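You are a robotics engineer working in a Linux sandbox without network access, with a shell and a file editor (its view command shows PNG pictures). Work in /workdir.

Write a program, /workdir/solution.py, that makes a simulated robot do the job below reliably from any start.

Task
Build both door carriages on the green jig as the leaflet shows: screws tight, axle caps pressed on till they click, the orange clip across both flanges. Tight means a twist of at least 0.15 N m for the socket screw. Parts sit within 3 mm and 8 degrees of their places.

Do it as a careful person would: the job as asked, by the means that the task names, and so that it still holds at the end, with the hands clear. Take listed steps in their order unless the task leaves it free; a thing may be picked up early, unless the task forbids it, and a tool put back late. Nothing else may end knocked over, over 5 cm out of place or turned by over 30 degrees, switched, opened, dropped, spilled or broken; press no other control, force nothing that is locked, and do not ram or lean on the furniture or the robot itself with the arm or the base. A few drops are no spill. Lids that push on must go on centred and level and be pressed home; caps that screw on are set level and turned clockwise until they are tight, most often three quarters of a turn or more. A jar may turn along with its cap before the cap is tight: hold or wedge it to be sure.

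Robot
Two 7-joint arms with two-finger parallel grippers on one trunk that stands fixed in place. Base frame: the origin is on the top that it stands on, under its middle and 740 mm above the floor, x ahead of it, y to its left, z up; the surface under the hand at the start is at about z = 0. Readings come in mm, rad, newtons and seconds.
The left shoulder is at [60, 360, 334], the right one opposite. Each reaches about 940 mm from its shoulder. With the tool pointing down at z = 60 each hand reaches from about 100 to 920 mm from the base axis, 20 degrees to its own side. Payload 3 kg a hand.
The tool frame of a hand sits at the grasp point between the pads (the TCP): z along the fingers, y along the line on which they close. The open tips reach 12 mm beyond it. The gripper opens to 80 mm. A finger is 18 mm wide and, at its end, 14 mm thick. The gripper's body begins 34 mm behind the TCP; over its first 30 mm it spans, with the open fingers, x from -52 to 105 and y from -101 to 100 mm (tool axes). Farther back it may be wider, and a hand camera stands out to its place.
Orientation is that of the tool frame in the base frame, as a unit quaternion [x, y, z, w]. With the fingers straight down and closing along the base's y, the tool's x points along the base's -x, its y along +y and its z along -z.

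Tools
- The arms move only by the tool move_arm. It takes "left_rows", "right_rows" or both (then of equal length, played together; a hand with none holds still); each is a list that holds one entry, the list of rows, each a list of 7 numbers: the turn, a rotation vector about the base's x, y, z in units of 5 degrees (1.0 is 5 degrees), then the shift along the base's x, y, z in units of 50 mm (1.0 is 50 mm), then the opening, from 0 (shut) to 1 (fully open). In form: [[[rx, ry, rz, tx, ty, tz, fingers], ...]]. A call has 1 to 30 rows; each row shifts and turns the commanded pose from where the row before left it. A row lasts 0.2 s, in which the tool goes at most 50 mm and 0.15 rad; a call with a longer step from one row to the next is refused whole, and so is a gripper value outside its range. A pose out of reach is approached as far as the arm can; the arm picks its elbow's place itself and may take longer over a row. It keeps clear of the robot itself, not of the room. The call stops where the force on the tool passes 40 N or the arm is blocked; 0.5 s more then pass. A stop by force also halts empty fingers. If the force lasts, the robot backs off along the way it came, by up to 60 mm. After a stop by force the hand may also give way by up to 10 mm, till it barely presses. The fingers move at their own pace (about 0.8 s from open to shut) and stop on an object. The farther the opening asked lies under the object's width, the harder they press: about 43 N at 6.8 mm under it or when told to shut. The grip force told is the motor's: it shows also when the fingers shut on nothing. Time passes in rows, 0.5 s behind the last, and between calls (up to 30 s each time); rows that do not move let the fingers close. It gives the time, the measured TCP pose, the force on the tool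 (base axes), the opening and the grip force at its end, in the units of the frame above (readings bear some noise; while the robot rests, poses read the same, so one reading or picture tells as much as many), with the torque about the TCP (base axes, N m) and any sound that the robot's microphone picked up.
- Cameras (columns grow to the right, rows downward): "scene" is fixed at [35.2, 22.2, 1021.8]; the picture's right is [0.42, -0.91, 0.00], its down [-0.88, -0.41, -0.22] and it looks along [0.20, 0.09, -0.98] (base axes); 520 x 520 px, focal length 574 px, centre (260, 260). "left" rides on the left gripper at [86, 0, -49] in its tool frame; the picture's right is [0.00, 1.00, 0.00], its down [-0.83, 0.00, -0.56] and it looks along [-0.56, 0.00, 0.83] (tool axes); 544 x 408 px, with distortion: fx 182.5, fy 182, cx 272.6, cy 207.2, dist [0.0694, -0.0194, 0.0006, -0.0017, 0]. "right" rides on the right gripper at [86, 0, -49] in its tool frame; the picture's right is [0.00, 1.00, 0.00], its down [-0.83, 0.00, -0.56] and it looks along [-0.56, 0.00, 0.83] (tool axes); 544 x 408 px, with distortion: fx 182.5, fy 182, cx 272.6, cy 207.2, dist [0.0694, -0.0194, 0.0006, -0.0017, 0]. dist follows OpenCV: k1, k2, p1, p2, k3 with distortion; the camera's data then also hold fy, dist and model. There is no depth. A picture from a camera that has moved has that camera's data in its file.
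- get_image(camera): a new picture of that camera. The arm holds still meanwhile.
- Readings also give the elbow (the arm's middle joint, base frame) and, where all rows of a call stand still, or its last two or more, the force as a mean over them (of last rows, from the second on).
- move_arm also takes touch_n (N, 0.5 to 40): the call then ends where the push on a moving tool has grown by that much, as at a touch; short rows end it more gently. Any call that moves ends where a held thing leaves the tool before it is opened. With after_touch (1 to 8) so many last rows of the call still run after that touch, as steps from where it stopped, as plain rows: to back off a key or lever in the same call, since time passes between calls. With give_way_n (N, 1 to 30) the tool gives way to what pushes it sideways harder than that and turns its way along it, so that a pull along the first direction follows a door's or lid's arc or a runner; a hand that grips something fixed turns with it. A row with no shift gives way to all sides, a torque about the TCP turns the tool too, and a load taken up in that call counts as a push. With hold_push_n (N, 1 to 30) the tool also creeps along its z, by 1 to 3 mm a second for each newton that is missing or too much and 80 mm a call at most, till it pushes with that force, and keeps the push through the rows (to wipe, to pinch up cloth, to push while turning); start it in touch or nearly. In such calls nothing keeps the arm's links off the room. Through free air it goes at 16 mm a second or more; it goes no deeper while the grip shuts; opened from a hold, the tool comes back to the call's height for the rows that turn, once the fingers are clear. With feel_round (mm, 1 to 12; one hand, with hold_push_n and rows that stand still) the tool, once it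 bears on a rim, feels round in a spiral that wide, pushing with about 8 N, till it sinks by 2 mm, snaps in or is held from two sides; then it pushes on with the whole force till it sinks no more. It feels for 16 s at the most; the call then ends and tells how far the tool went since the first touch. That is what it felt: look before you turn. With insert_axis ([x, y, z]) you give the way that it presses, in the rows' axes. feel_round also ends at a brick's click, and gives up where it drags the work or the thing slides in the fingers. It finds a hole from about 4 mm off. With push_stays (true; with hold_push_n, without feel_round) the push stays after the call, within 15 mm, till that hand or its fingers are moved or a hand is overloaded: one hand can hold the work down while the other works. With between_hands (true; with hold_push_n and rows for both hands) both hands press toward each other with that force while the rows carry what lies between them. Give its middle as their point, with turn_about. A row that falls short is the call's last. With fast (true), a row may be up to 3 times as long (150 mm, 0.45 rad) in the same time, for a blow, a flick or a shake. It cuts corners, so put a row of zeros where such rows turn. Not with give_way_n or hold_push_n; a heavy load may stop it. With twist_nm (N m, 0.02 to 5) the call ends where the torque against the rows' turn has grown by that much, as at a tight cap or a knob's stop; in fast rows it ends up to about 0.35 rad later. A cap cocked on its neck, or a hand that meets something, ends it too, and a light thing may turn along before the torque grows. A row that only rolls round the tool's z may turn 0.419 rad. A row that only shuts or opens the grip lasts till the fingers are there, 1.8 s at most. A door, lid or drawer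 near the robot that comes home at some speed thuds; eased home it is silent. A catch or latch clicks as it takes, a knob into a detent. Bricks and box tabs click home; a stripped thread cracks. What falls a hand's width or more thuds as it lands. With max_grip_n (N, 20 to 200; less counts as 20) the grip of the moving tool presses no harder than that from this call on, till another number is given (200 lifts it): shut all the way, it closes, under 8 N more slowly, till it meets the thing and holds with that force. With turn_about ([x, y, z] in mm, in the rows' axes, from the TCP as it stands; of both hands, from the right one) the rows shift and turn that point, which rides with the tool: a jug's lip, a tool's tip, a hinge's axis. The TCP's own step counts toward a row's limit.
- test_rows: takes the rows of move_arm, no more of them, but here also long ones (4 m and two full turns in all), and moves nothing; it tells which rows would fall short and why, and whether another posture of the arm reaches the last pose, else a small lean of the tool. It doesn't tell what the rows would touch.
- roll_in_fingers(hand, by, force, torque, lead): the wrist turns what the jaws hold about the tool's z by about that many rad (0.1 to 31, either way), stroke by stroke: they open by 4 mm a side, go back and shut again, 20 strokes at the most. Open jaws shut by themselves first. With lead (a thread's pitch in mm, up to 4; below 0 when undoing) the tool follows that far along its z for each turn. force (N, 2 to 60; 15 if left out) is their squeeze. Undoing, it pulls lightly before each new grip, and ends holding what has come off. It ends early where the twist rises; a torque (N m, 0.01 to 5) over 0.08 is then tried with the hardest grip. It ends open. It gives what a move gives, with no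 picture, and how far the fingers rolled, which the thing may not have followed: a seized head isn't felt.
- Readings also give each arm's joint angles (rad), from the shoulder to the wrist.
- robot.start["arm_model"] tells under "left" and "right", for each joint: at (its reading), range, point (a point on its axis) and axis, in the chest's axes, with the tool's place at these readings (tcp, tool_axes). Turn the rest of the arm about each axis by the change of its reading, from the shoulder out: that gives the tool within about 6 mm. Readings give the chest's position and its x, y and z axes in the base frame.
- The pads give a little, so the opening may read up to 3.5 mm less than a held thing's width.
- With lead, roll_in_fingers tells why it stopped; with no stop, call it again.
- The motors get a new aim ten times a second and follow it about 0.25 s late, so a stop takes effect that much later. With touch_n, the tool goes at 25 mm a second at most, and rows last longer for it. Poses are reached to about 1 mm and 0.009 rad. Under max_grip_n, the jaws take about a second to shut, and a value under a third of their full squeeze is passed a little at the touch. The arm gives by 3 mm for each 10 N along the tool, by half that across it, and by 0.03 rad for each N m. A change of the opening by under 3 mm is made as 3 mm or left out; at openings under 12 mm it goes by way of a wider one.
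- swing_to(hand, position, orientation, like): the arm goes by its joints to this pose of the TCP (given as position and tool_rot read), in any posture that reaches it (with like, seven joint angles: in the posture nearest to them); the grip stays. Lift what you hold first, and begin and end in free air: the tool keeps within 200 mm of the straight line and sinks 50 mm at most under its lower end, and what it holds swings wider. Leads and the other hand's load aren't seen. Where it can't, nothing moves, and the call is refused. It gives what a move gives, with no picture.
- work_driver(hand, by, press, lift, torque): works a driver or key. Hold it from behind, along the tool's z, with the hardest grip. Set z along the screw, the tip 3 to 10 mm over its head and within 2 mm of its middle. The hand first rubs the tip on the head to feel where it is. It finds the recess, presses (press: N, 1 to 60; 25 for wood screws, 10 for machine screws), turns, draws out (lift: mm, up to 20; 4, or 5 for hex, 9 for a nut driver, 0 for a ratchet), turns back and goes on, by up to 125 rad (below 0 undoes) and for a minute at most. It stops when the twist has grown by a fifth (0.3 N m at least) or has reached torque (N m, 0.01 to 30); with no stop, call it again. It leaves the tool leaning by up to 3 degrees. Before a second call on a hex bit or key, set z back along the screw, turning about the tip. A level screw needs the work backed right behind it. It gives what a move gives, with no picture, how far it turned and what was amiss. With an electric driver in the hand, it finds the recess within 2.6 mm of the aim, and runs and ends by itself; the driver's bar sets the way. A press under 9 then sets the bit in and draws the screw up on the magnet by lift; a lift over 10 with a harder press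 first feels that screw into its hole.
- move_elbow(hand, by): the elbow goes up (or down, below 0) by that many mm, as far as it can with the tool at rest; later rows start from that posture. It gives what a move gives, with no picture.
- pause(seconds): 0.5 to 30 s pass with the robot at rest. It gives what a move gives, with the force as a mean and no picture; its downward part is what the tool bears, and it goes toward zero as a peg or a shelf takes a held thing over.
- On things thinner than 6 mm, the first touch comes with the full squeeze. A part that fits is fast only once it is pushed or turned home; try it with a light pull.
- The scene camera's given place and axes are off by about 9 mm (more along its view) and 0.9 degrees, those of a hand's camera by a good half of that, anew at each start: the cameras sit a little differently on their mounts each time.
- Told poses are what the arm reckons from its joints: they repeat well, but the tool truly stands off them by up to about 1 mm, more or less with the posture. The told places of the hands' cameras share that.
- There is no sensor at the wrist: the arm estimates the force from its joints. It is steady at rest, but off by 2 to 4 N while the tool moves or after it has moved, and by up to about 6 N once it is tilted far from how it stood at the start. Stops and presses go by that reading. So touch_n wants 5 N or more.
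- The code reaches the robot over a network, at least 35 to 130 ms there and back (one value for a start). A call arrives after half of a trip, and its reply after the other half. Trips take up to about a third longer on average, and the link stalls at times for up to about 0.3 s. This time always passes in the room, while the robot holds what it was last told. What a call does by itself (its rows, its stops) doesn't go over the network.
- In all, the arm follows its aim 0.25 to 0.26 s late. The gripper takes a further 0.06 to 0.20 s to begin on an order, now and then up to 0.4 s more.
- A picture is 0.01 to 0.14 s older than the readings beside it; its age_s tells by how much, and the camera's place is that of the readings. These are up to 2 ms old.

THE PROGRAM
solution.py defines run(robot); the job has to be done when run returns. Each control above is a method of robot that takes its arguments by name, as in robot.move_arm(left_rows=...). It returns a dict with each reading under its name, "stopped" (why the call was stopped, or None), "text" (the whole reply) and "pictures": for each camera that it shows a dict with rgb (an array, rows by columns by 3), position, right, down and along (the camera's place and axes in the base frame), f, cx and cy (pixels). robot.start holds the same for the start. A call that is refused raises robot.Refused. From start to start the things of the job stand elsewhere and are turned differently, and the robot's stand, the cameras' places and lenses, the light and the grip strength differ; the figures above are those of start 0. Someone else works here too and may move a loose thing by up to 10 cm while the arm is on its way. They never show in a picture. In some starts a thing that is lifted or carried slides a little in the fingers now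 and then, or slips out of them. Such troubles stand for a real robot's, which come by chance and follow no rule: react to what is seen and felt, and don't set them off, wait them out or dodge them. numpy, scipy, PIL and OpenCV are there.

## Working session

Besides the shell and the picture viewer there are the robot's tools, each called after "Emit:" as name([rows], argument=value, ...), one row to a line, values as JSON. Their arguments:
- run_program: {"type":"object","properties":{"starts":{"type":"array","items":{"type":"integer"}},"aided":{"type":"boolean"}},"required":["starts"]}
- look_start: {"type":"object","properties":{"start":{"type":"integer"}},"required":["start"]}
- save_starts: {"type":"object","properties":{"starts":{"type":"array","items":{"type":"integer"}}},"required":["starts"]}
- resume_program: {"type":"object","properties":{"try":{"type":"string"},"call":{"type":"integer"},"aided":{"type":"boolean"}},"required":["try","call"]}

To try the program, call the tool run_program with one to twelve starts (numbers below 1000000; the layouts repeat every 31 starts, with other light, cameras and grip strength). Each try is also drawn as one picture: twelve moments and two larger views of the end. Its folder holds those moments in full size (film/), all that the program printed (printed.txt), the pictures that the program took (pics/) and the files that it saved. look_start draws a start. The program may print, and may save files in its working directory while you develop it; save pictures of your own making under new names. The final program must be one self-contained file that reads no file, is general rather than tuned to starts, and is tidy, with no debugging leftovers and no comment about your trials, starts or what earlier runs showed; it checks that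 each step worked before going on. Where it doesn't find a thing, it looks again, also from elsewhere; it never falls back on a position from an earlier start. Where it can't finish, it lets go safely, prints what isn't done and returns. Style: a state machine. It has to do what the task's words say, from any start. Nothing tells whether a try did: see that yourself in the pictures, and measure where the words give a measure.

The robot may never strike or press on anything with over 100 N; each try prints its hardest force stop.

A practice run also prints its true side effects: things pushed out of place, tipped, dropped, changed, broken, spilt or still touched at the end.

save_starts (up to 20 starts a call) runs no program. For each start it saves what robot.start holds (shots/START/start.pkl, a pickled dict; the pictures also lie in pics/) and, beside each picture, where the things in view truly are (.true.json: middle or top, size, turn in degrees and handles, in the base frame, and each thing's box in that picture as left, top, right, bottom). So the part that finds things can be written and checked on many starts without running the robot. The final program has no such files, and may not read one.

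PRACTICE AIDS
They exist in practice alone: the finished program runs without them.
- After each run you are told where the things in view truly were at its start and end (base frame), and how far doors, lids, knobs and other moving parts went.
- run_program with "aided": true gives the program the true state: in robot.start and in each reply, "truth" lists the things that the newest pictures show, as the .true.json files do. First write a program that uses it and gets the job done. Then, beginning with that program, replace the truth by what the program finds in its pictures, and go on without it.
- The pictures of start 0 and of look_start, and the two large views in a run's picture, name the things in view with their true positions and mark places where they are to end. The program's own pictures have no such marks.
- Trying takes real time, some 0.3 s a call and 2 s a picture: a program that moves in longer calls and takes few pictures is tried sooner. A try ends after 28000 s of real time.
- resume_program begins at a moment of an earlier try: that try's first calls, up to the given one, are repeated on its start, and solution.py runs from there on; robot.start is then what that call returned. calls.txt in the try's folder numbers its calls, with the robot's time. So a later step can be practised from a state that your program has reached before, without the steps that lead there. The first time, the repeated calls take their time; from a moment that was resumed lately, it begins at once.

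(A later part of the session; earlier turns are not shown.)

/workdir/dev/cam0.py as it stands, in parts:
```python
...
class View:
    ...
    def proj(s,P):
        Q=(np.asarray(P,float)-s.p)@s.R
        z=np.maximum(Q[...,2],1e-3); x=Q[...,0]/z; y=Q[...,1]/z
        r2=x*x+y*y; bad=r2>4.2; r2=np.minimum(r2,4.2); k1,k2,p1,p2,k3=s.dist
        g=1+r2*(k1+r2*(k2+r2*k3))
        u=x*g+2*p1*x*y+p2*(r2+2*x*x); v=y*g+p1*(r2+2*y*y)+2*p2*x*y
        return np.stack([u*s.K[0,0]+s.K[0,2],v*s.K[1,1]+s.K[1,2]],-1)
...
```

View /workdir/tmp/a.png

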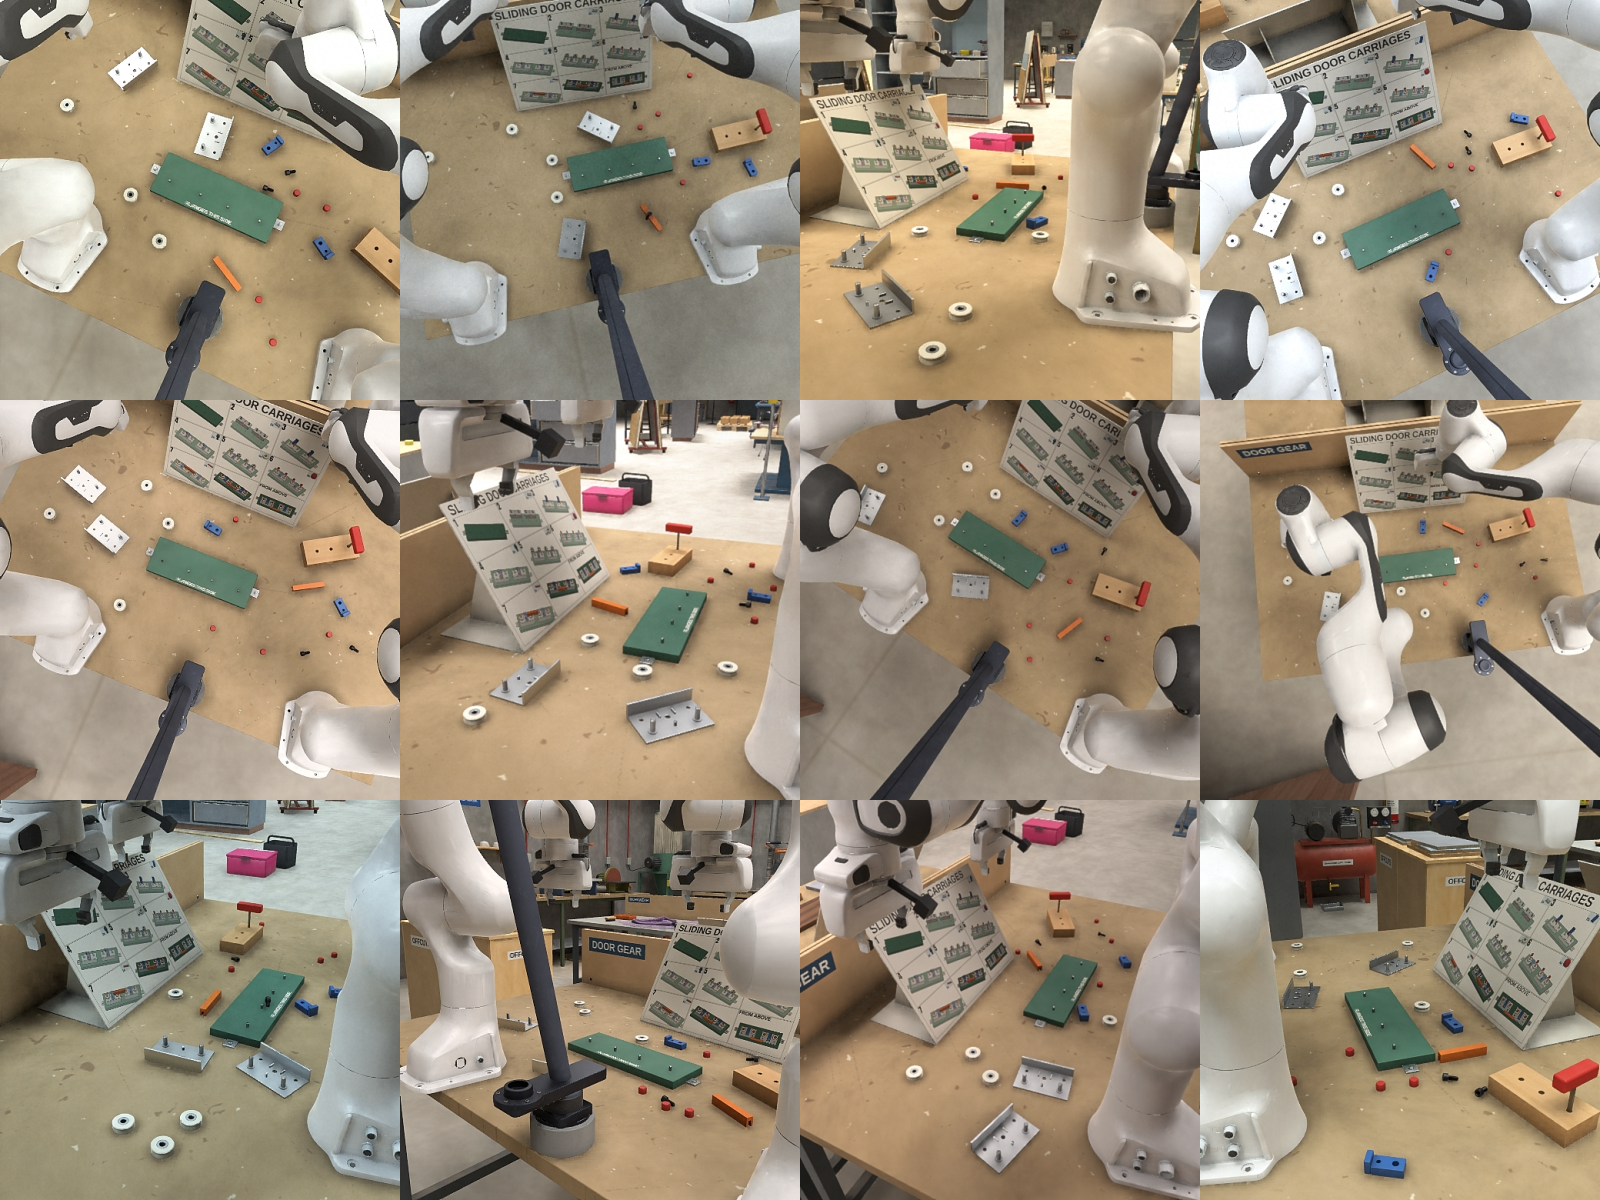

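Emit:
run_program(starts=[0,1,2,3,4,5,6,7,8,9,10,11], aided=true)

```text
start 0: the program ran to its end; ended at 87 s after 53 calls; force stops 0; side effects: none; picture: runs/022_start0/film.png
truly, at the start (base frame, mm): roller bracket middle [404.0, 149.0, 13.0], turned 7.0 degrees; anti-jump block middle [440.0, 8.0, 11.0], turned -119.0 degrees; door wheel middle [114.0, 156.0, 6.0], turned 113.0 degrees; roller bracket middle [483.0, 411.0, 13.0], turned -24.0 degrees; anti-jump block middle [259.0, -195.0, 11.0], turned 147.0 degrees; door wheel middle [323.0, 513.0, 6.0], turned -16.0 degrees; door wheel middle [185.0, 267.0, 6.0], turned 18.0 degrees; pair clip middle [112.0, -17.0, 9.0], turned 62.0 degrees; socket screw middle [398.0, -57.0, 5.0], turned -107.0 degrees; axle cap middle [18.0, -170.0, 6.0], turned -62.0 degrees; axle cap middle [89.0, -105.0, 6.0], turned 14.0 degrees; socket screw middle [336.0, -25.0, 5.0], turned -139.0 degrees; axle cap middle [351.0, -168.0, 6.0], turned 144.0 degrees; axle cap middle [356.0, -90.0, 6.0], turned -47.0 degrees; leaflet middle [601.0, 89.0, 133.0], turned -90.0 degrees
truly, at the end (base frame, mm): roller bracket middle [404.0, 149.0, 13.0], turned 7.0 degrees; anti-jump block middle [440.0, 8.0, 11.0], turned -119.0 degrees; door wheel middle [114.0, 156.0, 6.0], turned 113.0 degrees; roller bracket middle [483.0, 411.0, 13.0], turned -24.0 degrees; anti-jump block middle [259.0, -195.0, 11.0], turned 147.0 degrees; door wheel middle [323.0, 513.0, 6.0], turned -16.0 degrees; door wheel middle [185.0, 267.0, 6.0], turned 18.0 degrees; pair clip middle [112.0, -17.0, 9.0], turned 62.0 degrees; socket screw middle [398.0, -57.0, 5.0], turned -107.0 degrees; axle cap middle [18.0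, -170.0, 6.0], turned -62.0 degrees; axle cap middle [89.0, -105.0, 6.0], turned 14.0 degrees; socket screw middle [336.0, -25.0, 5.0], turned -139.0 degrees; axle cap middle [351.0, -168.0, 6.0], turned 144.0 degrees; axle cap middle [356.0, -90.0, 6.0], turned -47.0 degrees; screw holder middle [290.0, -337.0, 16.0], turned -109.0 degrees
87.3 5

start 1: the program ran to its end; ended at 91 s after 54 calls; force stops 0; side effects: none; picture: runs/022_start1/film.png
truly, at the start (base frame, mm): roller bracket middle [132.0, 63.0, 13.0], turned -21.0 degrees; anti-jump block middle [220.0, -495.0, 11.0], turned -79.0 degrees; door wheel middle [258.0, 81.0, 6.0], turned -119.0 degrees; door wheel middle [372.0, 73.0, 6.0], turned -142.0 degrees; roller bracket middle [444.0, -85.0, 13.0], turned -129.0 degrees; anti-jump block middle [270.0, -358.0, 11.0], turned -4.0 degrees; door wheel middle [494.0, 172.0, 6.0], turned 83.0 degrees; door wheel middle [463.0, 430.0, 6.0], turned 15.0 degrees; pair clip middle [140.0, -171.0, 9.0], turned 23.0 degrees; socket screw middle [145.0, -163.0, 22.0], turned 146.0 degrees; axle cap middle [447.0, -272.0, 6.0], turned 112.0 degrees; axle cap middle [221.0, -289.0, 6.0], turned -40.0 degrees; socket screw middle [491.0, -210.0, 6.0], turned -14.0 degrees; axle cap middle [416.0, -208.0, 6.0], turned 98.0 degrees; axle cap middle [550.0, -401.0, 6.0], turned 174.0 degrees; leaflet middle [638.0, -69.0, 133.0], turned -93.0 degrees
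truly, at the end (base frame, mm): roller bracket middle [132.0, 63.0, 13.0], turned -21.0 degrees; anti-jump block middle [220.0, -495.0, 11.0], turned -79.0 degrees; door wheel middle [258.0, 81.0, 6.0], turned -119.0 degrees; door wheel middle [372.0, 73.0, 6.0], turned -142.0 degrees; roller bracket middle [444.0, -85.0, 13.0], turned -129.0 degrees; anti-jump block middle [270.0, -358.0, 11.0], turned -4.0 degrees; door wheel middle [494.0, 172.0, 6.0], turned 83.0 degrees; door wheel middle [463.0, 430.0, 6.0], turned 15.0 degrees; pair clip middle [140.0, -171.0, 9.0], turned 23.0 degrees; socket screw middle [145.0, -163.0, 22.0], turned 146.0 degrees; axle cap middle [447.0, -272.0, 6.0], turned 112.0 degrees; axle cap middle [221.0, -289.0, 6.0], turned -40.0 degrees; socket screw middle [491.0, -210.0, 6.0], turned -14.0 degrees; axle cap middle [416.0, -208.0, 6.0], turned 98.0 degrees; axle cap middle [550.0, -401.0, 6.0], turned 174.0 degrees; hex key middle [324.0, -535.0, 54.0], turned -89.0 degrees
90.8 6

start 2: the program ran to its end; ended at 82 s after 52 calls; force stops 0; side effects: none; picture: runs/022_start2/film.png
truly, at the start (base frame, mm): roller bracket middle [363.0, 513.0, 13.0], turned -34.0 degrees; anti-jump block middle [227.0, 121.0, 11.0], turned -23.0 degrees; door wheel middle [201.0, 191.0, 6.0], turned -92.0 degrees; door wheel middle [235.0, 496.0, 6.0], turned -63.0 degrees; roller bracket middle [490.0, 376.0, 13.0], turned -79.0 degrees; anti-jump block middle [575.0, -232.0, 11.0], turned -45.0 degrees; door wheel middle [439.0, 252.0, 6.0], turned 44.0 degrees; door wheel middle [228.0, 593.0, 6.0], turned 23.0 degrees; pair clip middle [363.0, -119.0, 9.0], turned 11.0 degrees; socket screw middle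 [283.0, -146.0, 5.0], turned -14.0 degrees; axle cap middle [262.0, -260.0, 6.0], turned -7.0 degrees; axle cap middle [424.0, -2.0, 6.0], turned -58.0 degrees; leaflet middle [614.0, 49.0, 133.0], turned -92.0 degrees; hex key middle [416.0, -379.0, 54.0], turned -72.0 degrees; leaflet middle [931.0, 80.0, 133.0], turned 90.0 degrees; screw holder middle [401.0, -332.0, 16.0], turned -72.0 degrees
truly, at the end (base frame, mm): roller bracket middle [363.0, 513.0, 13.0], turned -34.0 degrees; anti-jump block middle [227.0, 121.0, 11.0], turned -23.0 degrees; door wheel middle [201.0, 191.0, 6.0], turned -92.0 degrees; door wheel middle [235.0, 496.0, 6.0], turned -63.0 degrees; roller bracket middle [490.0, 376.0, 13.0], turned -79.0 degrees; anti-jump block middle [575.0, -232.0, 11.0], turned -45.0 degrees; door wheel middle [439.0, 252.0, 6.0], turned 44.0 degrees; door wheel middle [228.0, 593.0, 6.0], turned 23.0 degrees; pair clip middle [363.0, -119.0, 9.0], turned 11.0 degrees; socket screw middle [283.0, -146.0, 5.0], turned -14.0 degrees; axle cap middle [262.0, -260.0, 6.0], turned -7.0 degrees; axle cap middle [183.0, -275.0, 6.0], turned 77.0 degrees; socket screw middle [421.0, -421.0, 5.0], turned -77.0 degrees; axle cap middle [424.0, -2.0, 6.0], turned -58.0 degrees; hex key middle [416.0, -379.0, 54.0], turned -72.0 degrees; screw holder middle [401.0, -332.0, 16.0], turned -72.0 degrees
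81.6 4

start 3: the program ran to its end; ended at 85 s after 53 calls; force stops 0; side effects: none; picture: runs/022_start3/film.png
truly, at the start (base frame, mm): roller bracket middle [271.0, 306.0, 13.0], turned -5.0 degrees; anti-jump block middle [128.0, -44.0, 11.0], turned -135.0 degrees; door wheel middle [423.0, 398.0, 6.0], turned 143.0 degrees; door wheel middle [437.0, 91.0, 6.0], turned 32.0 degrees; roller bracket middle [446.0, 278.0, 13.0], turned -46.0 degrees; anti-jump block middle [415.0, -464.0, 11.0], turned -36.0 degrees; door wheel middle [334.0, 188.0, 6.0], turned -24.0 degrees; pair clip middle [426.0, -161.0, 9.0], turned -160.0 degrees; socket screw middle [438.0, -309.0, 5.0], turned -40.0 degrees; axle cap middle [339.0, -271.0, 6.0], turned -40.0 degrees; axle cap middle [156.0, -106.0, 6.0], turned 70.0 degrees; socket screw middle [392.0, -286.0, 5.0], turned -60.0 degrees; axle cap middle [174.0, -451.0, 6.0], turned -117.0 degrees; axle cap middle [372.0, -222.0, 6.0], turned -171.0 degrees; leaflet middle [600.0, -51.0, 133.0], turned -91.0 degrees; hex key middle [333.0, -472.0, 54.0], turned -94.0 degrees
truly, at the end (base frame, mm): roller bracket middle [271.0, 306.0, 13.0], turned -5.0 degrees; anti-jump block middle [128.0, -44.0, 11.0], turned -135.0 degrees; door wheel middle [423.0, 398.0, 6.0], turned 143.0 degrees; door wheel middle [437.0, 91.0, 6.0], turned 32.0 degrees; roller bracket middle [446.0, 278.0, 13.0], turned -46.0 degrees; anti-jump block middle [415.0, -464.0, 11.0], turned -36.0 degrees; door wheel middle [334.0, 188.0, 6.0], turned -24.0 degrees; door wheel middle [260.0, 553.0, 6.0], turned 89.0 degrees; pair clip middle [426.0, -161.0, 9.0], turned -160.0 degrees; socket screw middle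 [438.0, -309.0, 5.0], turned -40.0 degrees; axle cap middle [339.0, -271.0, 6.0], turned -40.0 degrees; axle cap middle [156.0, -106.0, 6.0], turned 70.0 degrees; socket screw middle [392.0, -286.0, 5.0], turned -60.0 degrees; axle cap middle [372.0, -222.0, 6.0], turned -171.0 degrees; hex key middle [333.0, -472.0, 54.0], turned -94.0 degrees; screw holder middle [336.0, -422.0, 16.0], turned -94.0 degrees
85.1 4

start 4: the program ran to its end; ended at 83 s after 52 calls; force stops 0; side effects: none; picture: runs/022_start4/film.png
truly, at the start (base frame, mm): roller bracket middle [435.0, 501.0, 13.0], turned -108.0 degrees; anti-jump block middle [369.0, -321.0, 11.0], turned 136.0 degrees; door wheel middle [313.0, 556.0, 6.0], turned -153.0 degrees; door wheel middle [143.0, 260.0, 6.0], turned 4.0 degrees; roller bracket middle [321.0, 376.0, 13.0], turned -108.0 degrees; anti-jump block middle [449.0, 99.0, 11.0], turned -10.0 degrees; door wheel middle [414.0, 225.0, 6.0], turned -171.0 degrees; door wheel middle [498.0, 328.0, 6.0], turned -114.0 degrees; pair clip middle [390.0, -213.0, 9.0], turned 120.0 degrees; socket screw middle [211.0, -270.0, 5.0], turned -112.0 degrees; axle cap middle [500.0, 48.0, 6.0], turned -179.0 degrees; axle cap middle [171.0, -159.0, 6.0], turned 67.0 degrees; socket screw middle [272.0, -393.0, 5.0], turned -45.0 degrees; axle cap middle [284.0, -314.0, 6.0], turned 73.0 degrees; axle cap middle [180.0, -7.0, 6.0], turned 16.0 degrees; hex key middle [535.0, -277.0, 54.0], turned -59.0 degrees
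truly, at the end (base frame, mm): roller bracket middle [435.0, 501.0, 13.0], turned -108.0 degrees; anti-jump block middle [369.0, -321.0, 11.0], turned 136.0 degrees; door wheel middle [313.0, 556.0, 6.0], turned -153.0 degrees; door wheel middle [143.0, 260.0, 6.0], turned 4.0 degrees; roller bracket middle [321.0, 376.0, 13.0], turned -108.0 degrees; anti-jump block middle [449.0, 99.0, 11.0], turned -10.0 degrees; door wheel middle [414.0, 225.0, 6.0], turned -171.0 degrees; door wheel middle [498.0, 328.0, 6.0], turned -114.0 degrees; pair clip middle [390.0, -213.0, 9.0], turned 120.0 degrees; socket screw middle [211.0, -270.0, 5.0], turned -112.0 degrees; axle cap middle [500.0, 48.0, 6.0], turned -179.0 degrees; axle cap middle [171.0, -159.0, 6.0], turned 67.0 degrees; socket screw middle [272.0, -393.0, 5.0], turned -45.0 degrees; axle cap middle [284.0, -314.0, 6.0], turned 73.0 degrees; axle cap middle [180.0, -7.0, 6.0], turned 16.0 degrees
83.3 4

start 5: the program ran to its end; ended at 89 s after 55 calls; force stops 0; side effects: none; picture: runs/022_start5/film.png
truly, at the start (base frame, mm): roller bracket middle [488.0, 327.0, 13.0], turned -96.0 degrees; anti-jump block middle [479.0, -226.0, 11.0], turned 127.0 degrees; door wheel middle [179.0, 177.0, 6.0], turned 69.0 degrees; door wheel middle [516.0, 437.0, 6.0], turned -33.0 degrees; roller bracket middle [241.0, 344.0, 13.0], turned 43.0 degrees; anti-jump block middle [151.0, -155.0, 11.0], turned -94.0 degrees; door wheel middle [313.0, 237.0, 6.0], turned 135.0 degrees; door wheel middle [439.0, 162.0, 6.0], turned -28.0 degrees; pair clip middle [453.0, 10.0, 9.0], turned -17.0 degrees; socket screw middle [178.0, -108.0, 5.0], turned -71.0 degrees; axle cap middle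 [272.0, -229.0, 6.0], turned -74.0 degrees; axle cap middle [123.0, -228.0, 6.0], turned 164.0 degrees; socket screw middle [238.0, -301.0, 6.0], turned 146.0 degrees; axle cap middle [151.0, -35.0, 6.0], turned 149.0 degrees; axle cap middle [185.0, -375.0, 6.0], turned -7.0 degrees; leaflet middle [623.0, 29.0, 133.0], turned -93.0 degrees
truly, at the end (base frame, mm): roller bracket middle [488.0, 327.0, 13.0], turned -96.0 degrees; anti-jump block middle [479.0, -226.0, 11.0], turned 127.0 degrees; door wheel middle [179.0, 177.0, 6.0], turned 69.0 degrees; door wheel middle [516.0, 437.0, 6.0], turned -33.0 degrees; roller bracket middle [241.0, 344.0, 13.0], turned 43.0 degrees; anti-jump block middle [151.0, -155.0, 11.0], turned -94.0 degrees; door wheel middle [439.0, 162.0, 6.0], turned -28.0 degrees; pair clip middle [453.0, 10.0, 9.0], turned -17.0 degrees; socket screw middle [178.0, -108.0, 5.0], turned -71.0 degrees; axle cap middle [272.0, -229.0, 6.0], turned -74.0 degrees; axle cap middle [123.0, -228.0, 6.0], turned 164.0 degrees; socket screw middle [238.0, -301.0, 6.0], turned 146.0 degrees; axle cap middle [151.0, -35.0, 6.0], turned 149.0 degrees; axle cap middle [185.0, -375.0, 6.0], turned -7.0 degrees; hex key middle [385.0, -361.0, 54.0], turned -98.0 degrees
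89.2 7

start 6: the program ran to its end; ended at 86 s after 52 calls; force stops 0; side effects: none; picture: runs/022_start6/film.png
truly, at the start (base frame, mm): roller bracket middle [172.0, 183.0, 13.0], turned 119.0 degrees; anti-jump block middle [439.0, 176.0, 11.0], turned -99.0 degrees; door wheel middle [494.0, 413.0, 6.0], turned 77.0 degrees; door wheel middle [294.0, 385.0, 6.0], turned 66.0 degrees; roller bracket middle [210.0, 602.0, 13.0], turned -169.0 degrees; anti-jump block middle [425.0, 18.0, 11.0], turned -130.0 degrees; door wheel middle [465.0, 285.0, 6.0], turned -113.0 degrees; door wheel middle [340.0, 642.0, 6.0], turned -175.0 degrees; pair clip middle [230.0, -139.0, 9.0], turned -19.0 degrees; socket screw middle [200.0, -265.0, 5.0], turned -21.0 degrees; axle cap middle [86.0, -89.0, 6.0], turned -65.0 degrees; axle cap middle [355.0, -64.0, 6.0], turned 64.0 degrees; socket screw middle [494.0, -103.0, 5.0], turned -122.0 degrees; axle cap middle [171.0, -33.0, 6.0], turned 48.0 degrees; axle cap middle [267.0, -251.0, 6.0], turned 65.0 degrees; leaflet middle [641.0, 115.0, 133.0], turned -92.0 degrees
truly, at the end (base frame, mm): roller bracket middle [172.0, 183.0, 13.0], turned 119.0 degrees; anti-jump block middle [439.0, 176.0, 11.0], turned -99.0 degrees; door wheel middle [494.0, 413.0, 6.0], turned 77.0 degrees; door wheel middle [294.0, 385.0, 6.0], turned 66.0 degrees; roller bracket middle [210.0, 602.0, 13.0], turned -169.0 degrees; anti-jump block middle [425.0, 18.0, 11.0], turned -130.0 degrees; door wheel middle [465.0, 285.0, 6.0], turned -113.0 degrees; door wheel middle [340.0, 642.0, 6.0], turned -175.0 degrees; pair clip middle [230.0, -139.0, 9.0], turned -19.0 degrees; socket screw middle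 [200.0, -265.0, 5.0], turned -21.0 degrees; axle cap middle [86.0, -89.0, 6.0], turned -65.0 degrees; axle cap middle [355.0, -64.0, 6.0], turned 64.0 degrees; socket screw middle [494.0, -103.0, 5.0], turned -122.0 degrees; axle cap middle [171.0, -33.0, 6.0], turned 48.0 degrees; axle cap middle [267.0, -251.0, 6.0], turned 65.0 degrees
86.1 4

start 7: the program ran to its end; ended at 86 s after 53 calls; force stops 0; side effects: none; picture: runs/022_start7/film.png
truly, at the start (base frame, mm): roller bracket middle [197.0, 526.0, 13.0], turned -16.0 degrees; anti-jump block middle [467.0, 133.0, 11.0], turned -99.0 degrees; door wheel middle [129.0, 170.0, 6.0], turned 27.0 degrees; door wheel middle [224.0, 250.0, 6.0], turned 170.0 degrees; roller bracket middle [507.0, 527.0, 13.0], turned -51.0 degrees; anti-jump block middle [152.0, -58.0, 11.0], turned -135.0 degrees; door wheel middle [466.0, 678.0, 6.0], turned -111.0 degrees; door wheel middle [318.0, 681.0, 6.0], turned -79.0 degrees; pair clip middle [448.0, 14.0, 9.0], turned 58.0 degrees; socket screw middle [273.0, -233.0, 5.0], turned -115.0 degrees; axle cap middle [372.0, -73.0, 6.0], turned 139.0 degrees; socket screw middle [278.0, -317.0, 5.0], turned 135.0 degrees; axle cap middle [233.0, 76.0, 6.0], turned -6.0 degrees; axle cap middle [289.0, -52.0, 6.0], turned 59.0 degrees; leaflet middle [647.0, 161.0, 133.0], turned -91.0 degrees; hex key middle [424.0, -248.0, 54.0], turned -81.0 degrees
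truly, at the end (base frame, mm): roller bracket middle [197.0, 526.0, 13.0], turned -16.0 degrees; anti-jump block middle [467.0, 133.0, 11.0], turned -99.0 degrees; door wheel middle [129.0, 170.0, 6.0], turned 27.0 degrees; door wheel middle [224.0, 250.0, 6.0], turned 170.0 degrees; roller bracket middle [507.0, 527.0, 13.0], turned -51.0 degrees; anti-jump block middle [152.0, -58.0, 11.0], turned -135.0 degrees; door wheel middle [466.0, 678.0, 6.0], turned -111.0 degrees; pair clip middle [448.0, 14.0, 9.0], turned 58.0 degrees; socket screw middle [273.0, -233.0, 5.0], turned -115.0 degrees; axle cap middle [214.0, -272.0, 6.0], turned 62.0 degrees; axle cap middle [372.0, -73.0, 6.0], turned 139.0 degrees; socket screw middle [278.0, -317.0, 5.0], turned 135.0 degrees; axle cap middle [233.0, 76.0, 6.0], turned -6.0 degrees; axle cap middle [289.0, -52.0, 6.0], turned 59.0 degrees
85.7 5

start 8: the program ran to its end; ended at 89 s after 54 calls; force stops 0; side effects: none; picture: runs/022_start8/film.png
truly, at the start (base frame, mm): roller bracket middle [216.0, 293.0, 13.0], turned -22.0 degrees; anti-jump block middle [172.0, -42.0, 11.0], turned -66.0 degrees; door wheel middle [288.0, 460.0, 6.0], turned -156.0 degrees; door wheel middle [376.0, 512.0, 6.0], turned -146.0 degrees; roller bracket middle [387.0, 316.0, 13.0], turned -176.0 degrees; anti-jump block middle [223.0, 54.0, 11.0], turned 55.0 degrees; door wheel middle [505.0, 123.0, 6.0], turned 131.0 degrees; door wheel middle [300.0, 526.0, 6.0], turned -170.0 degrees; pair clip middle [415.0, 126.0, 9.0], turned 93.0 degrees; socket screw middle [460.0, -111.0, 5.0], turned 29.0 degrees; axle cap middle [258.0, -201.0, 6.0], turned -21.0 degrees; axle cap middle [444.0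, -52.0, 6.0], turned -82.0 degrees; socket screw middle [296.0, 95.0, 24.0], turned 110.0 degrees; axle cap middle [485.0, -379.0, 6.0], turned 55.0 degrees; axle cap middle [234.0, -250.0, 6.0], turned -106.0 degrees; leaflet middle [652.0, 94.0, 133.0], turned -91.0 degrees
truly, at the end (base frame, mm): roller bracket middle [216.0, 293.0, 13.0], turned -22.0 degrees; anti-jump block middle [172.0, -42.0, 11.0], turned -66.0 degrees; door wheel middle [288.0, 460.0, 6.0], turned -156.0 degrees; door wheel middle [376.0, 512.0, 6.0], turned -146.0 degrees; roller bracket middle [387.0, 316.0, 13.0], turned -176.0 degrees; anti-jump block middle [223.0, 54.0, 11.0], turned 55.0 degrees; door wheel middle [505.0, 123.0, 6.0], turned 131.0 degrees; door wheel middle [300.0, 526.0, 6.0], turned -170.0 degrees; pair clip middle [415.0, 126.0, 9.0], turned 93.0 degrees; socket screw middle [460.0, -111.0, 5.0], turned 29.0 degrees; axle cap middle [258.0, -201.0, 6.0], turned -21.0 degrees; axle cap middle [444.0, -52.0, 6.0], turned -82.0 degrees; socket screw middle [296.0, 95.0, 24.0], turned 110.0 degrees; axle cap middle [485.0, -379.0, 6.0], turned 55.0 degrees; axle cap middle [234.0, -250.0, 6.0], turned -106.0 degrees
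88.6 5

start 9: the program ran to its end; ended at 87 s after 52 calls; force stops 0; side effects: none; picture: runs/022_start9/film.png
truly, at the start (base frame, mm): roller bracket middle [174.0, 196.0, 13.0], turned -76.0 degrees; anti-jump block middle [460.0, 114.0, 11.0], turned 1.0 degrees; door wheel middle [428.0, 191.0, 6.0], turned -2.0 degrees; door wheel middle [414.0, 548.0, 6.0], turned -81.0 degrees; roller bracket middle [283.0, 512.0, 13.0], turned -74.0 degrees; anti-jump block middle [504.0, -226.0, 11.0], turned -140.0 degrees; door wheel middle [538.0, 530.0, 6.0], turned 36.0 degrees; door wheel middle [486.0, 451.0, 6.0], turned -23.0 degrees; pair clip middle [259.0, -146.0, 9.0], turned -111.0 degrees; socket screw middle [211.0, -48.0, 5.0], turned -145.0 degrees; axle cap middle [194.0, -54.0, 6.0], turned 43.0 degrees; axle cap middle [204.0, -97.0, 6.0], turned 43.0 degrees; socket screw middle [505.0, -60.0, 5.0], turned 54.0 degrees; axle cap middle [214.0, 15.0, 6.0], turned -80.0 degrees; axle cap middle [459.0, 26.0, 6.0], turned -47.0 degrees; leaflet middle [639.0, 86.0, 133.0], turned -93.0 degrees
truly, at the end (base frame, mm): roller bracket middle [174.0, 196.0, 13.0], turned -76.0 degrees; anti-jump block middle [460.0, 114.0, 11.0], turned 1.0 degrees; door wheel middle [428.0, 191.0, 6.0], turned -2.0 degrees; roller bracket middle [283.0, 512.0, 13.0], turned -74.0 degrees; anti-jump block middle [504.0, -226.0, 11.0], turned -140.0 degrees; door wheel middle [538.0, 530.0, 6.0], turned 36.0 degrees; door wheel middle [486.0, 451.0, 6.0], turned -23.0 degrees; pair clip middle [259.0, -146.0, 9.0], turned -111.0 degrees; socket screw middle [211.0, -48.0, 5.0], turned -145.0 degrees; axle cap middle [194.0,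 -54.0, 6.0], turned 43.0 degrees; axle cap middle [204.0, -97.0, 6.0], turned 43.0 degrees; socket screw middle [505.0, -60.0, 5.0], turned 54.0 degrees; axle cap middle [214.0, 15.0, 6.0], turned -80.0 degrees; axle cap middle [459.0, 26.0, 6.0], turned -47.0 degrees
87.1 5

start 10: the program ran to its end; ended at 88 s after 53 calls; force stops 0; side effects: none; picture: runs/022_start10/film.png
truly, at the start (base frame, mm): roller bracket middle [245.0, 306.0, 13.0], turned 8.0 degrees; anti-jump block middle [195.0, -225.0, 11.0], turned 29.0 degrees; door wheel middle [169.0, 60.0, 6.0], turned -58.0 degrees; door wheel middle [345.0, 350.0, 6.0], turned 150.0 degrees; roller bracket middle [255.0, 464.0, 13.0], turned 75.0 degrees; anti-jump block middle [236.0, 61.0, 11.0], turned 25.0 degrees; door wheel middle [493.0, 410.0, 6.0], turned 157.0 degrees; door wheel middle [411.0, 306.0, 6.0], turned 119.0 degrees; pair clip middle [437.0, -109.0, 9.0], turned 134.0 degrees; socket screw middle [466.0, -219.0, 5.0], turned -158.0 degrees; axle cap middle [503.0, -138.0, 6.0], turned 81.0 degrees; axle cap middle [262.0, -337.0, 6.0], turned -117.0 degrees; socket screw middle [301.0, -364.0, 5.0], turned -118.0 degrees; axle cap middle [231.0, -81.0, 6.0], turned -170.0 degrees; axle cap middle [343.0, -453.0, 6.0], turned 134.0 degrees; leaflet middle [596.0, 105.0, 133.0], turned -90.0 degrees
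truly, at the end (base frame, mm): roller bracket middle [245.0, 306.0, 13.0], turned 8.0 degrees; anti-jump block middle [195.0, -225.0, 11.0], turned 29.0 degrees; door wheel middle [169.0, 60.0, 6.0], turned -58.0 degrees; roller bracket middle [255.0, 464.0, 13.0], turned 75.0 degrees; anti-jump block middle [236.0, 61.0, 11.0], turned 25.0 degrees; pair clip middle [437.0, -109.0, 9.0], turned 134.0 degrees; socket screw middle [466.0, -219.0, 5.0], turned -158.0 degrees; axle cap middle [503.0, -138.0, 6.0], turned 81.0 degrees; axle cap middle [262.0, -337.0, 6.0], turned -117.0 degrees; socket screw middle [301.0, -364.0, 5.0], turned -118.0 degrees; axle cap middle [231.0, -81.0, 6.0], turned -170.0 degrees; axle cap middle [343.0, -453.0, 6.0], turned 134.0 degrees; hex key middle [470.0, -406.0, 54.0], turned -61.0 degrees; screw holder middle [446.0, -362.0, 16.0], turned -61.0 degrees
87.5 6

start 11: the program ran to its end; ended at 88 s after 53 calls; force stops 0; side effects: none; picture: runs/022_start11/film.png
truly, at the start (base frame, mm): roller bracket middle [173.0, 68.0, 13.0], turned -106.0 degrees; anti-jump block middle [444.0, -165.0, 11.0], turned 7.0 degrees; door wheel middle [196.0, 418.0, 6.0], turned 163.0 degrees; door wheel middle [511.0, 335.0, 6.0], turned -10.0 degrees; roller bracket middle [424.0, 190.0, 13.0], turned -149.0 degrees; anti-jump block middle [216.0, -486.0, 11.0], turned 63.0 degrees; door wheel middle [413.0, -69.0, 6.0], turned 4.0 degrees; door wheel middle [182.0, 200.0, 6.0], turned 168.0 degrees; pair clip middle [419.0, -271.0, 9.0], turned -179.0 degrees; socket screw middle [405.0, -378.0, 5.0], turned -23.0 degrees; axle cap middle [119.0, -261.0, 6.0], turned 113.0 degrees; axle cap middle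 [255.0, -317.0, 6.0], turned 162.0 degrees; socket screw middle [371.0, -330.0, 5.0], turned -72.0 degrees; axle cap middle [228.0, -201.0, 6.0], turned -46.0 degrees; axle cap middle [310.0, -323.0, 6.0], turned 61.0 degrees; hex key middle [483.0, -488.0, 54.0], turned -74.0 degrees
truly, at the end (base frame, mm): roller bracket middle [173.0, 68.0, 13.0], turned -106.0 degrees; anti-jump block middle [444.0, -165.0, 11.0], turned 7.0 degrees; door wheel middle [196.0, 418.0, 6.0], turned 163.0 degrees; roller bracket middle [424.0, 190.0, 13.0], turned -149.0 degrees; anti-jump block middle [216.0, -486.0, 11.0], turned 63.0 degrees; door wheel middle [413.0, -69.0, 6.0], turned 4.0 degrees; door wheel middle [182.0, 200.0, 6.0], turned 168.0 degrees; pair clip middle [419.0, -271.0, 9.0], turned -179.0 degrees; socket screw middle [405.0, -378.0, 5.0], turned -23.0 degrees; axle cap middle [119.0, -261.0, 6.0], turned 113.0 degrees; axle cap middle [255.0, -317.0, 6.0], turned 162.0 degrees; socket screw middle [371.0, -330.0, 5.0], turned -72.0 degrees; axle cap middle [228.0, -201.0, 6.0], turned -46.0 degrees; axle cap middle [310.0, -323.0, 6.0], turned 61.0 degrees; hex key middle [483.0, -488.0, 54.0], turned -74.0 degrees; screw holder middle [469.0, -440.0, 16.0], turned -74.0 degrees
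88.2 6
```

```bash
cd /workdir; cat > dev/smont.py <<'EOF'
import pickle,cv2,numpy as np,sys,glob
d=sys.argv[1]
st,L=pickle.load(open(d+'/survey.pkl','rb'))
ims=[]
for i,(h,o,r) in enumerate(L):
    a=cv2.resize(o['pictures'][h]['rgb'][::-1,::-1,::-1],(400,300),interpolation=cv2.INTER_AREA).copy(); cv2.putText(a,f'{i} {h}',(5,15),0,0.5,(0,255,255),1); ims.append(a)
while len(ims)%5: ims.append(0*ims[0])
cv2.imwrite('tmp/a.png',np.vstack([np.hstack(ims[i:i+5]) for i in range(0,len(ims),5)]))
EOF
python3 dev/smont.py runs/022_start2; python3 -c "
import pickle
st,L=pickle.load(open('runs/022_start2/survey.pkl','rb'))
o=L[0][1]; print(o.keys()); print({k:v for k,v in o['pictures']['right'].items() if k!='rgb'}); print({k:v for k,v in L[12][1]['pictures']['left'].items() if k!='rgb'})
print([t for t in o['truth'] if t['name'] in('hex key','screw holder')])
"
```

```text
dict_keys(['stopped', 'text', 'taken', 'truth', 'pictures'])
{'position': array([ 229.1, -520.3,  271. ]), 'right': array([ 0.7075,  0.7067, -0.0008]), 'down': array([ 0.6982, -0.6989,  0.1554]), 'along': array([ 0.1093, -0.1105, -0.9878]), 'f': 182.5, 'cx': 272.6, 'cy': 207.2, 'fy': 182.0, 'dist': array([ 0.0694, -0.0194,  0.0006, -0.0017,  0.    ]), 'model': 'radial', 'age_s': 0.099}
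{'position': array([349.7, 379.6, 269.7]), 'right': array([-3.0e-04,  1.0e+00,  1.8e-03]), 'down': array([ 9.446e-01, -3.000e-04,  3.283e-01]), 'along': array([ 0.3283,  0.0018, -0.9446]), 'f': 182.5, 'cx': 272.6, 'cy': 207.2, 'fy': 182.0, 'dist': array([ 0.0694, -0.0194,  0.0006, -0.0017,  0.    ]), 'model': 'radial', 'age_s': 0.124}
[{'name': 'hex key', 'centre': [416.0, -379.0, 54.0], 'size': [22.0, 72.0, 97.0], 'yaw': -72.0, 'tilt': 0, 'foot_top_z': [5.0, 102.0]}, {'name': 'screw holder', 'centre': [401.0, -332.0, 16.0], 'size': [150.0, 70.0, 32.0], 'yaw': -72.0, 'tilt': 0, 'foot_top_z': [0.0, 32.0]}]
```

View /workdir/tmp/a.png

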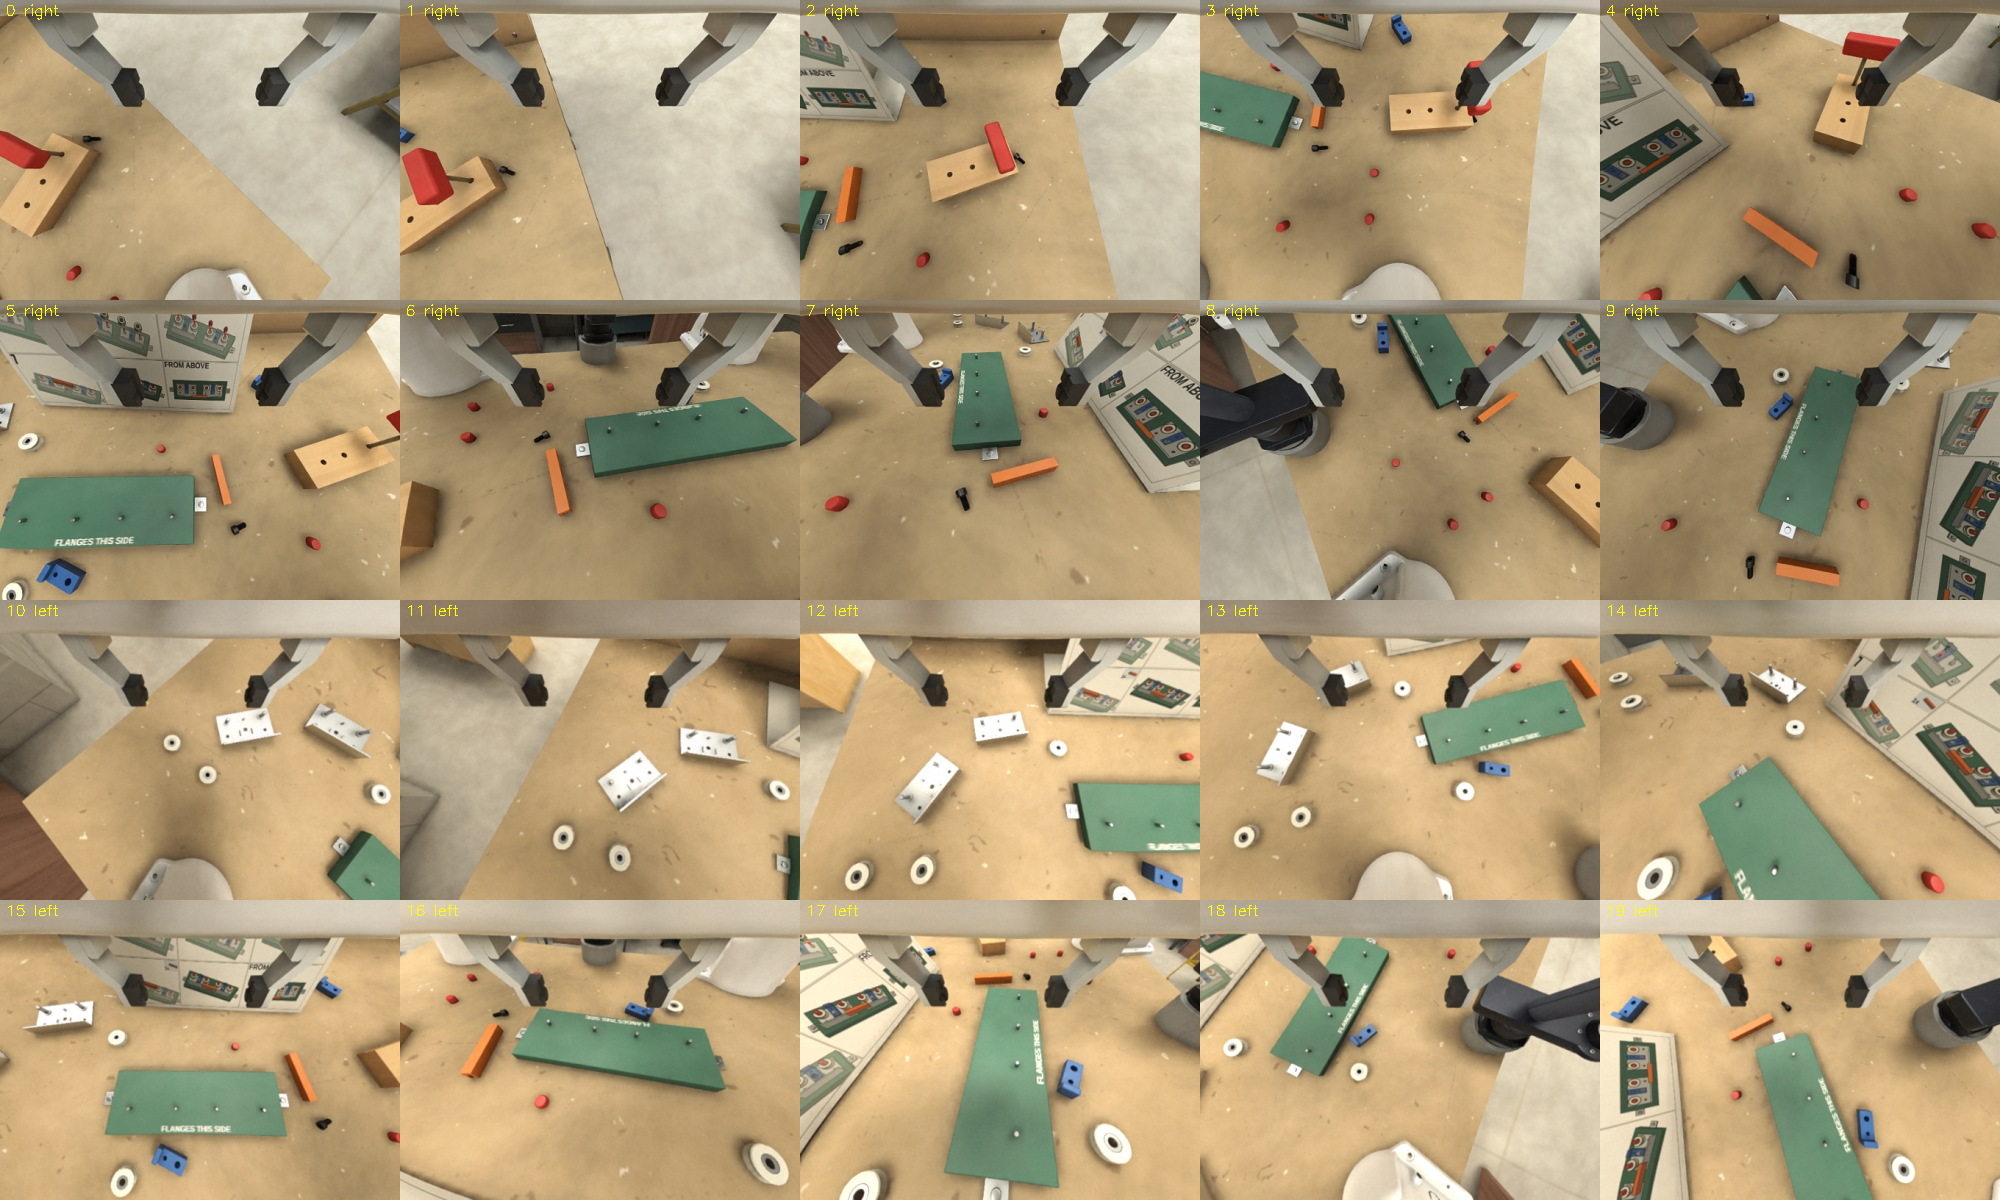

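```bash
cd /workdir; cat > dev/data.py <<'EOF'
import pickle,numpy as np,glob,sys,cv2,time
def load(*names):
    g={}
    src=''.join(open(f).read() for f in sorted(glob.glob('/workdir/src/*.py')) if not names or any(n in f for n in names))
    open('/workdir/tmp/sol.py','w').write(src); sys.path.insert(0,'/workdir/tmp'); import sol; return sol
def survey(k):
    st,L=pickle.load(open(f'/workdir/runs/022_start{k}/survey.pkl','rb'))
    T={}
    for h,o,r in L:
        for t in o['truth']: T[(t['name'],tuple(t['centre']))]=t
    return st,L,list(T.values())
def grid(ims,cols,fn='/workdir/tmp/a.png',rgb=True):
    ims=list(ims)
    while len(ims)%cols: ims.append(0*ims[0])
    im=np.vstack([np.hstack(ims[i:i+cols]) for i in range(0,len(ims),cols)])
    cv2.imwrite(fn,im[...,::-1] if rgb and im.ndim==3 else im)
EOF
cat > tmp/t.py <<'EOF'
import sys; sys.path.insert(0,'/workdir/dev')
from data import *
from cam0 import View
ims=[]
for k in range(12):
    st,L,T=survey(k); print(k,len(T),end=' ')
    for side in ('right','left'):
        A=np.array([o['pictures'][h]['rgb'] for h,o,r in L if h==side]); ims.append(np.median(A,0).astype(np.uint8)[230:408:, 40:504][::1,::1])
        out=[]
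        for h,o,r in L:
            if h!=side: continue
            v=View(o['pictures'][h]); X,Y=np.meshgrid(np.arange(80,480,6),np.arange(-440,440,6)); P=np.c_[X.ravel(),Y.ravel(),0*X.ravel()]
            u=v.proj(P); ok=(u[:,0]>5)&(u[:,0]<539)&(u[:,1]>5)&(u[:,1]<255)&(((P-v.p)@v.R)[:,2]>50)
            c=v.rgb[u[ok,1].astype(int),u[ok,0].astype(int)].astype(float)+1
            out.append([np.median(np.log(c[:,0]/c[:,1])),np.median(np.log(c[:,1]/c[:,2])),np.median(c[:,1])])
        out=np.array(out); print(side,np.median(out,0).round(2),out.min(0).round(2),out.max(0).round(2),end=' | ')
    print()
grid(ims,4)
EOF
python3 tmp/t.py
```

```text
0 18 right [  0.17   0.3  137.  ] [  0.16   0.29 121.  ] [  0.17   0.3  164.  ] | left [  0.17   0.28 151.5 ] [  0.16   0.27 132.  ] [  0.17   0.29 167.  ] | 
1 18 right [9.000e-02 2.300e-01 1.305e+02] [9.00e-02 2.20e-01 1.19e+02] [1.00e-01 2.30e-01 1.52e+02] | left [1.300e-01 2.400e-01 1.375e+02] [  0.13   0.23 128.  ] [1.30e-01 2.50e-01 1.71e+02] | 
2 18 right [  0.15   0.31 144.5 ] [  0.15   0.31 123.  ] [  0.16   0.32 160.  ] | left [1.70e-01 3.20e-01 1.78e+02] [  0.17   0.31 161.  ] [1.70e-01 3.20e-01 1.98e+02] | 
3 18 right [1.000e-01 2.200e-01 1.415e+02] [1.00e-01 2.10e-01 1.33e+02] [1.10e-01 2.20e-01 1.59e+02] | left [1.30e-01 2.20e-01 1.63e+02] [1.30e-01 2.10e-01 1.55e+02] [1.30e-01 2.30e-01 1.87e+02] | 
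4 18 right [1.30e-01 2.60e-01 1.47e+02] [1.30e-01 2.50e-01 1.37e+02] [1.30e-01 2.60e-01 1.74e+02] | left [1.50e-01 2.20e-01 1.61e+02] [1.50e-01 2.10e-01 1.51e+02] [1.50e-01 2.30e-01 1.84e+02] | 
5 18 right [1.40e-01 2.70e-01 1.45e+02] [  0.13   0.26 122.  ] [1.50e-01 2.80e-01 1.58e+02] | left [1.600e-01 2.600e-01 1.675e+02] [  0.16   0.25 159.  ] [1.70e-01 2.60e-01 1.86e+02] | 
6 18 right [  0.17   0.31 123.  ] [  0.17   0.31 110.  ] [  0.18   0.31 134.  ] | left [1.40e-01 2.80e-01 1.44e+02] [  0.14   0.27 133.  ] [1.50e-01 2.90e-01 1.66e+02] | 
7 18 right [  0.16   0.29 116.  ] [  0.15   0.29 110.  ] [  0.17   0.31 139.  ] | left [  0.18   0.27 138.5 ] [  0.18   0.26 127.  ] [  0.18   0.28 145.  ] | 
8 18 right [  0.14   0.27 136.  ] [  0.14   0.27 121.  ] [  0.15   0.28 142.  ] | left [  0.15   0.27 134.5 ] [  0.15   0.26 120.  ] [  0.15   0.27 147.  ] | 
9 18 right [1.000e-01 2.400e-01 1.245e+02] [9.00e-02 2.40e-01 1.14e+02] [1.10e-01 2.50e-01 1.45e+02] | left [1.20e-01 2.50e-01 1.35e+02] [1.20e-01 2.40e-01 1.23e+02] [1.30e-01 2.60e-01 1.63e+02] | 
10 18 right [  0.18   0.24 124.  ] [  0.17   0.24 105.  ] [  0.19   0.25 144.  ] | left [1.50e-01 2.60e-01 1.59e+02] [  0.15   0.26 132.  ] [1.50e-01 2.70e-01 1.73e+02] | 
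11 18 right [  0.16   0.31 117.  ] [  0.15   0.31 100.  ] [  0.17   0.33 132.  ] | left [1.50e-01 2.90e-01 1.53e+02] [  0.15   0.29 136.  ] [1.50e-01 2.90e-01 1.75e+02] | 
```

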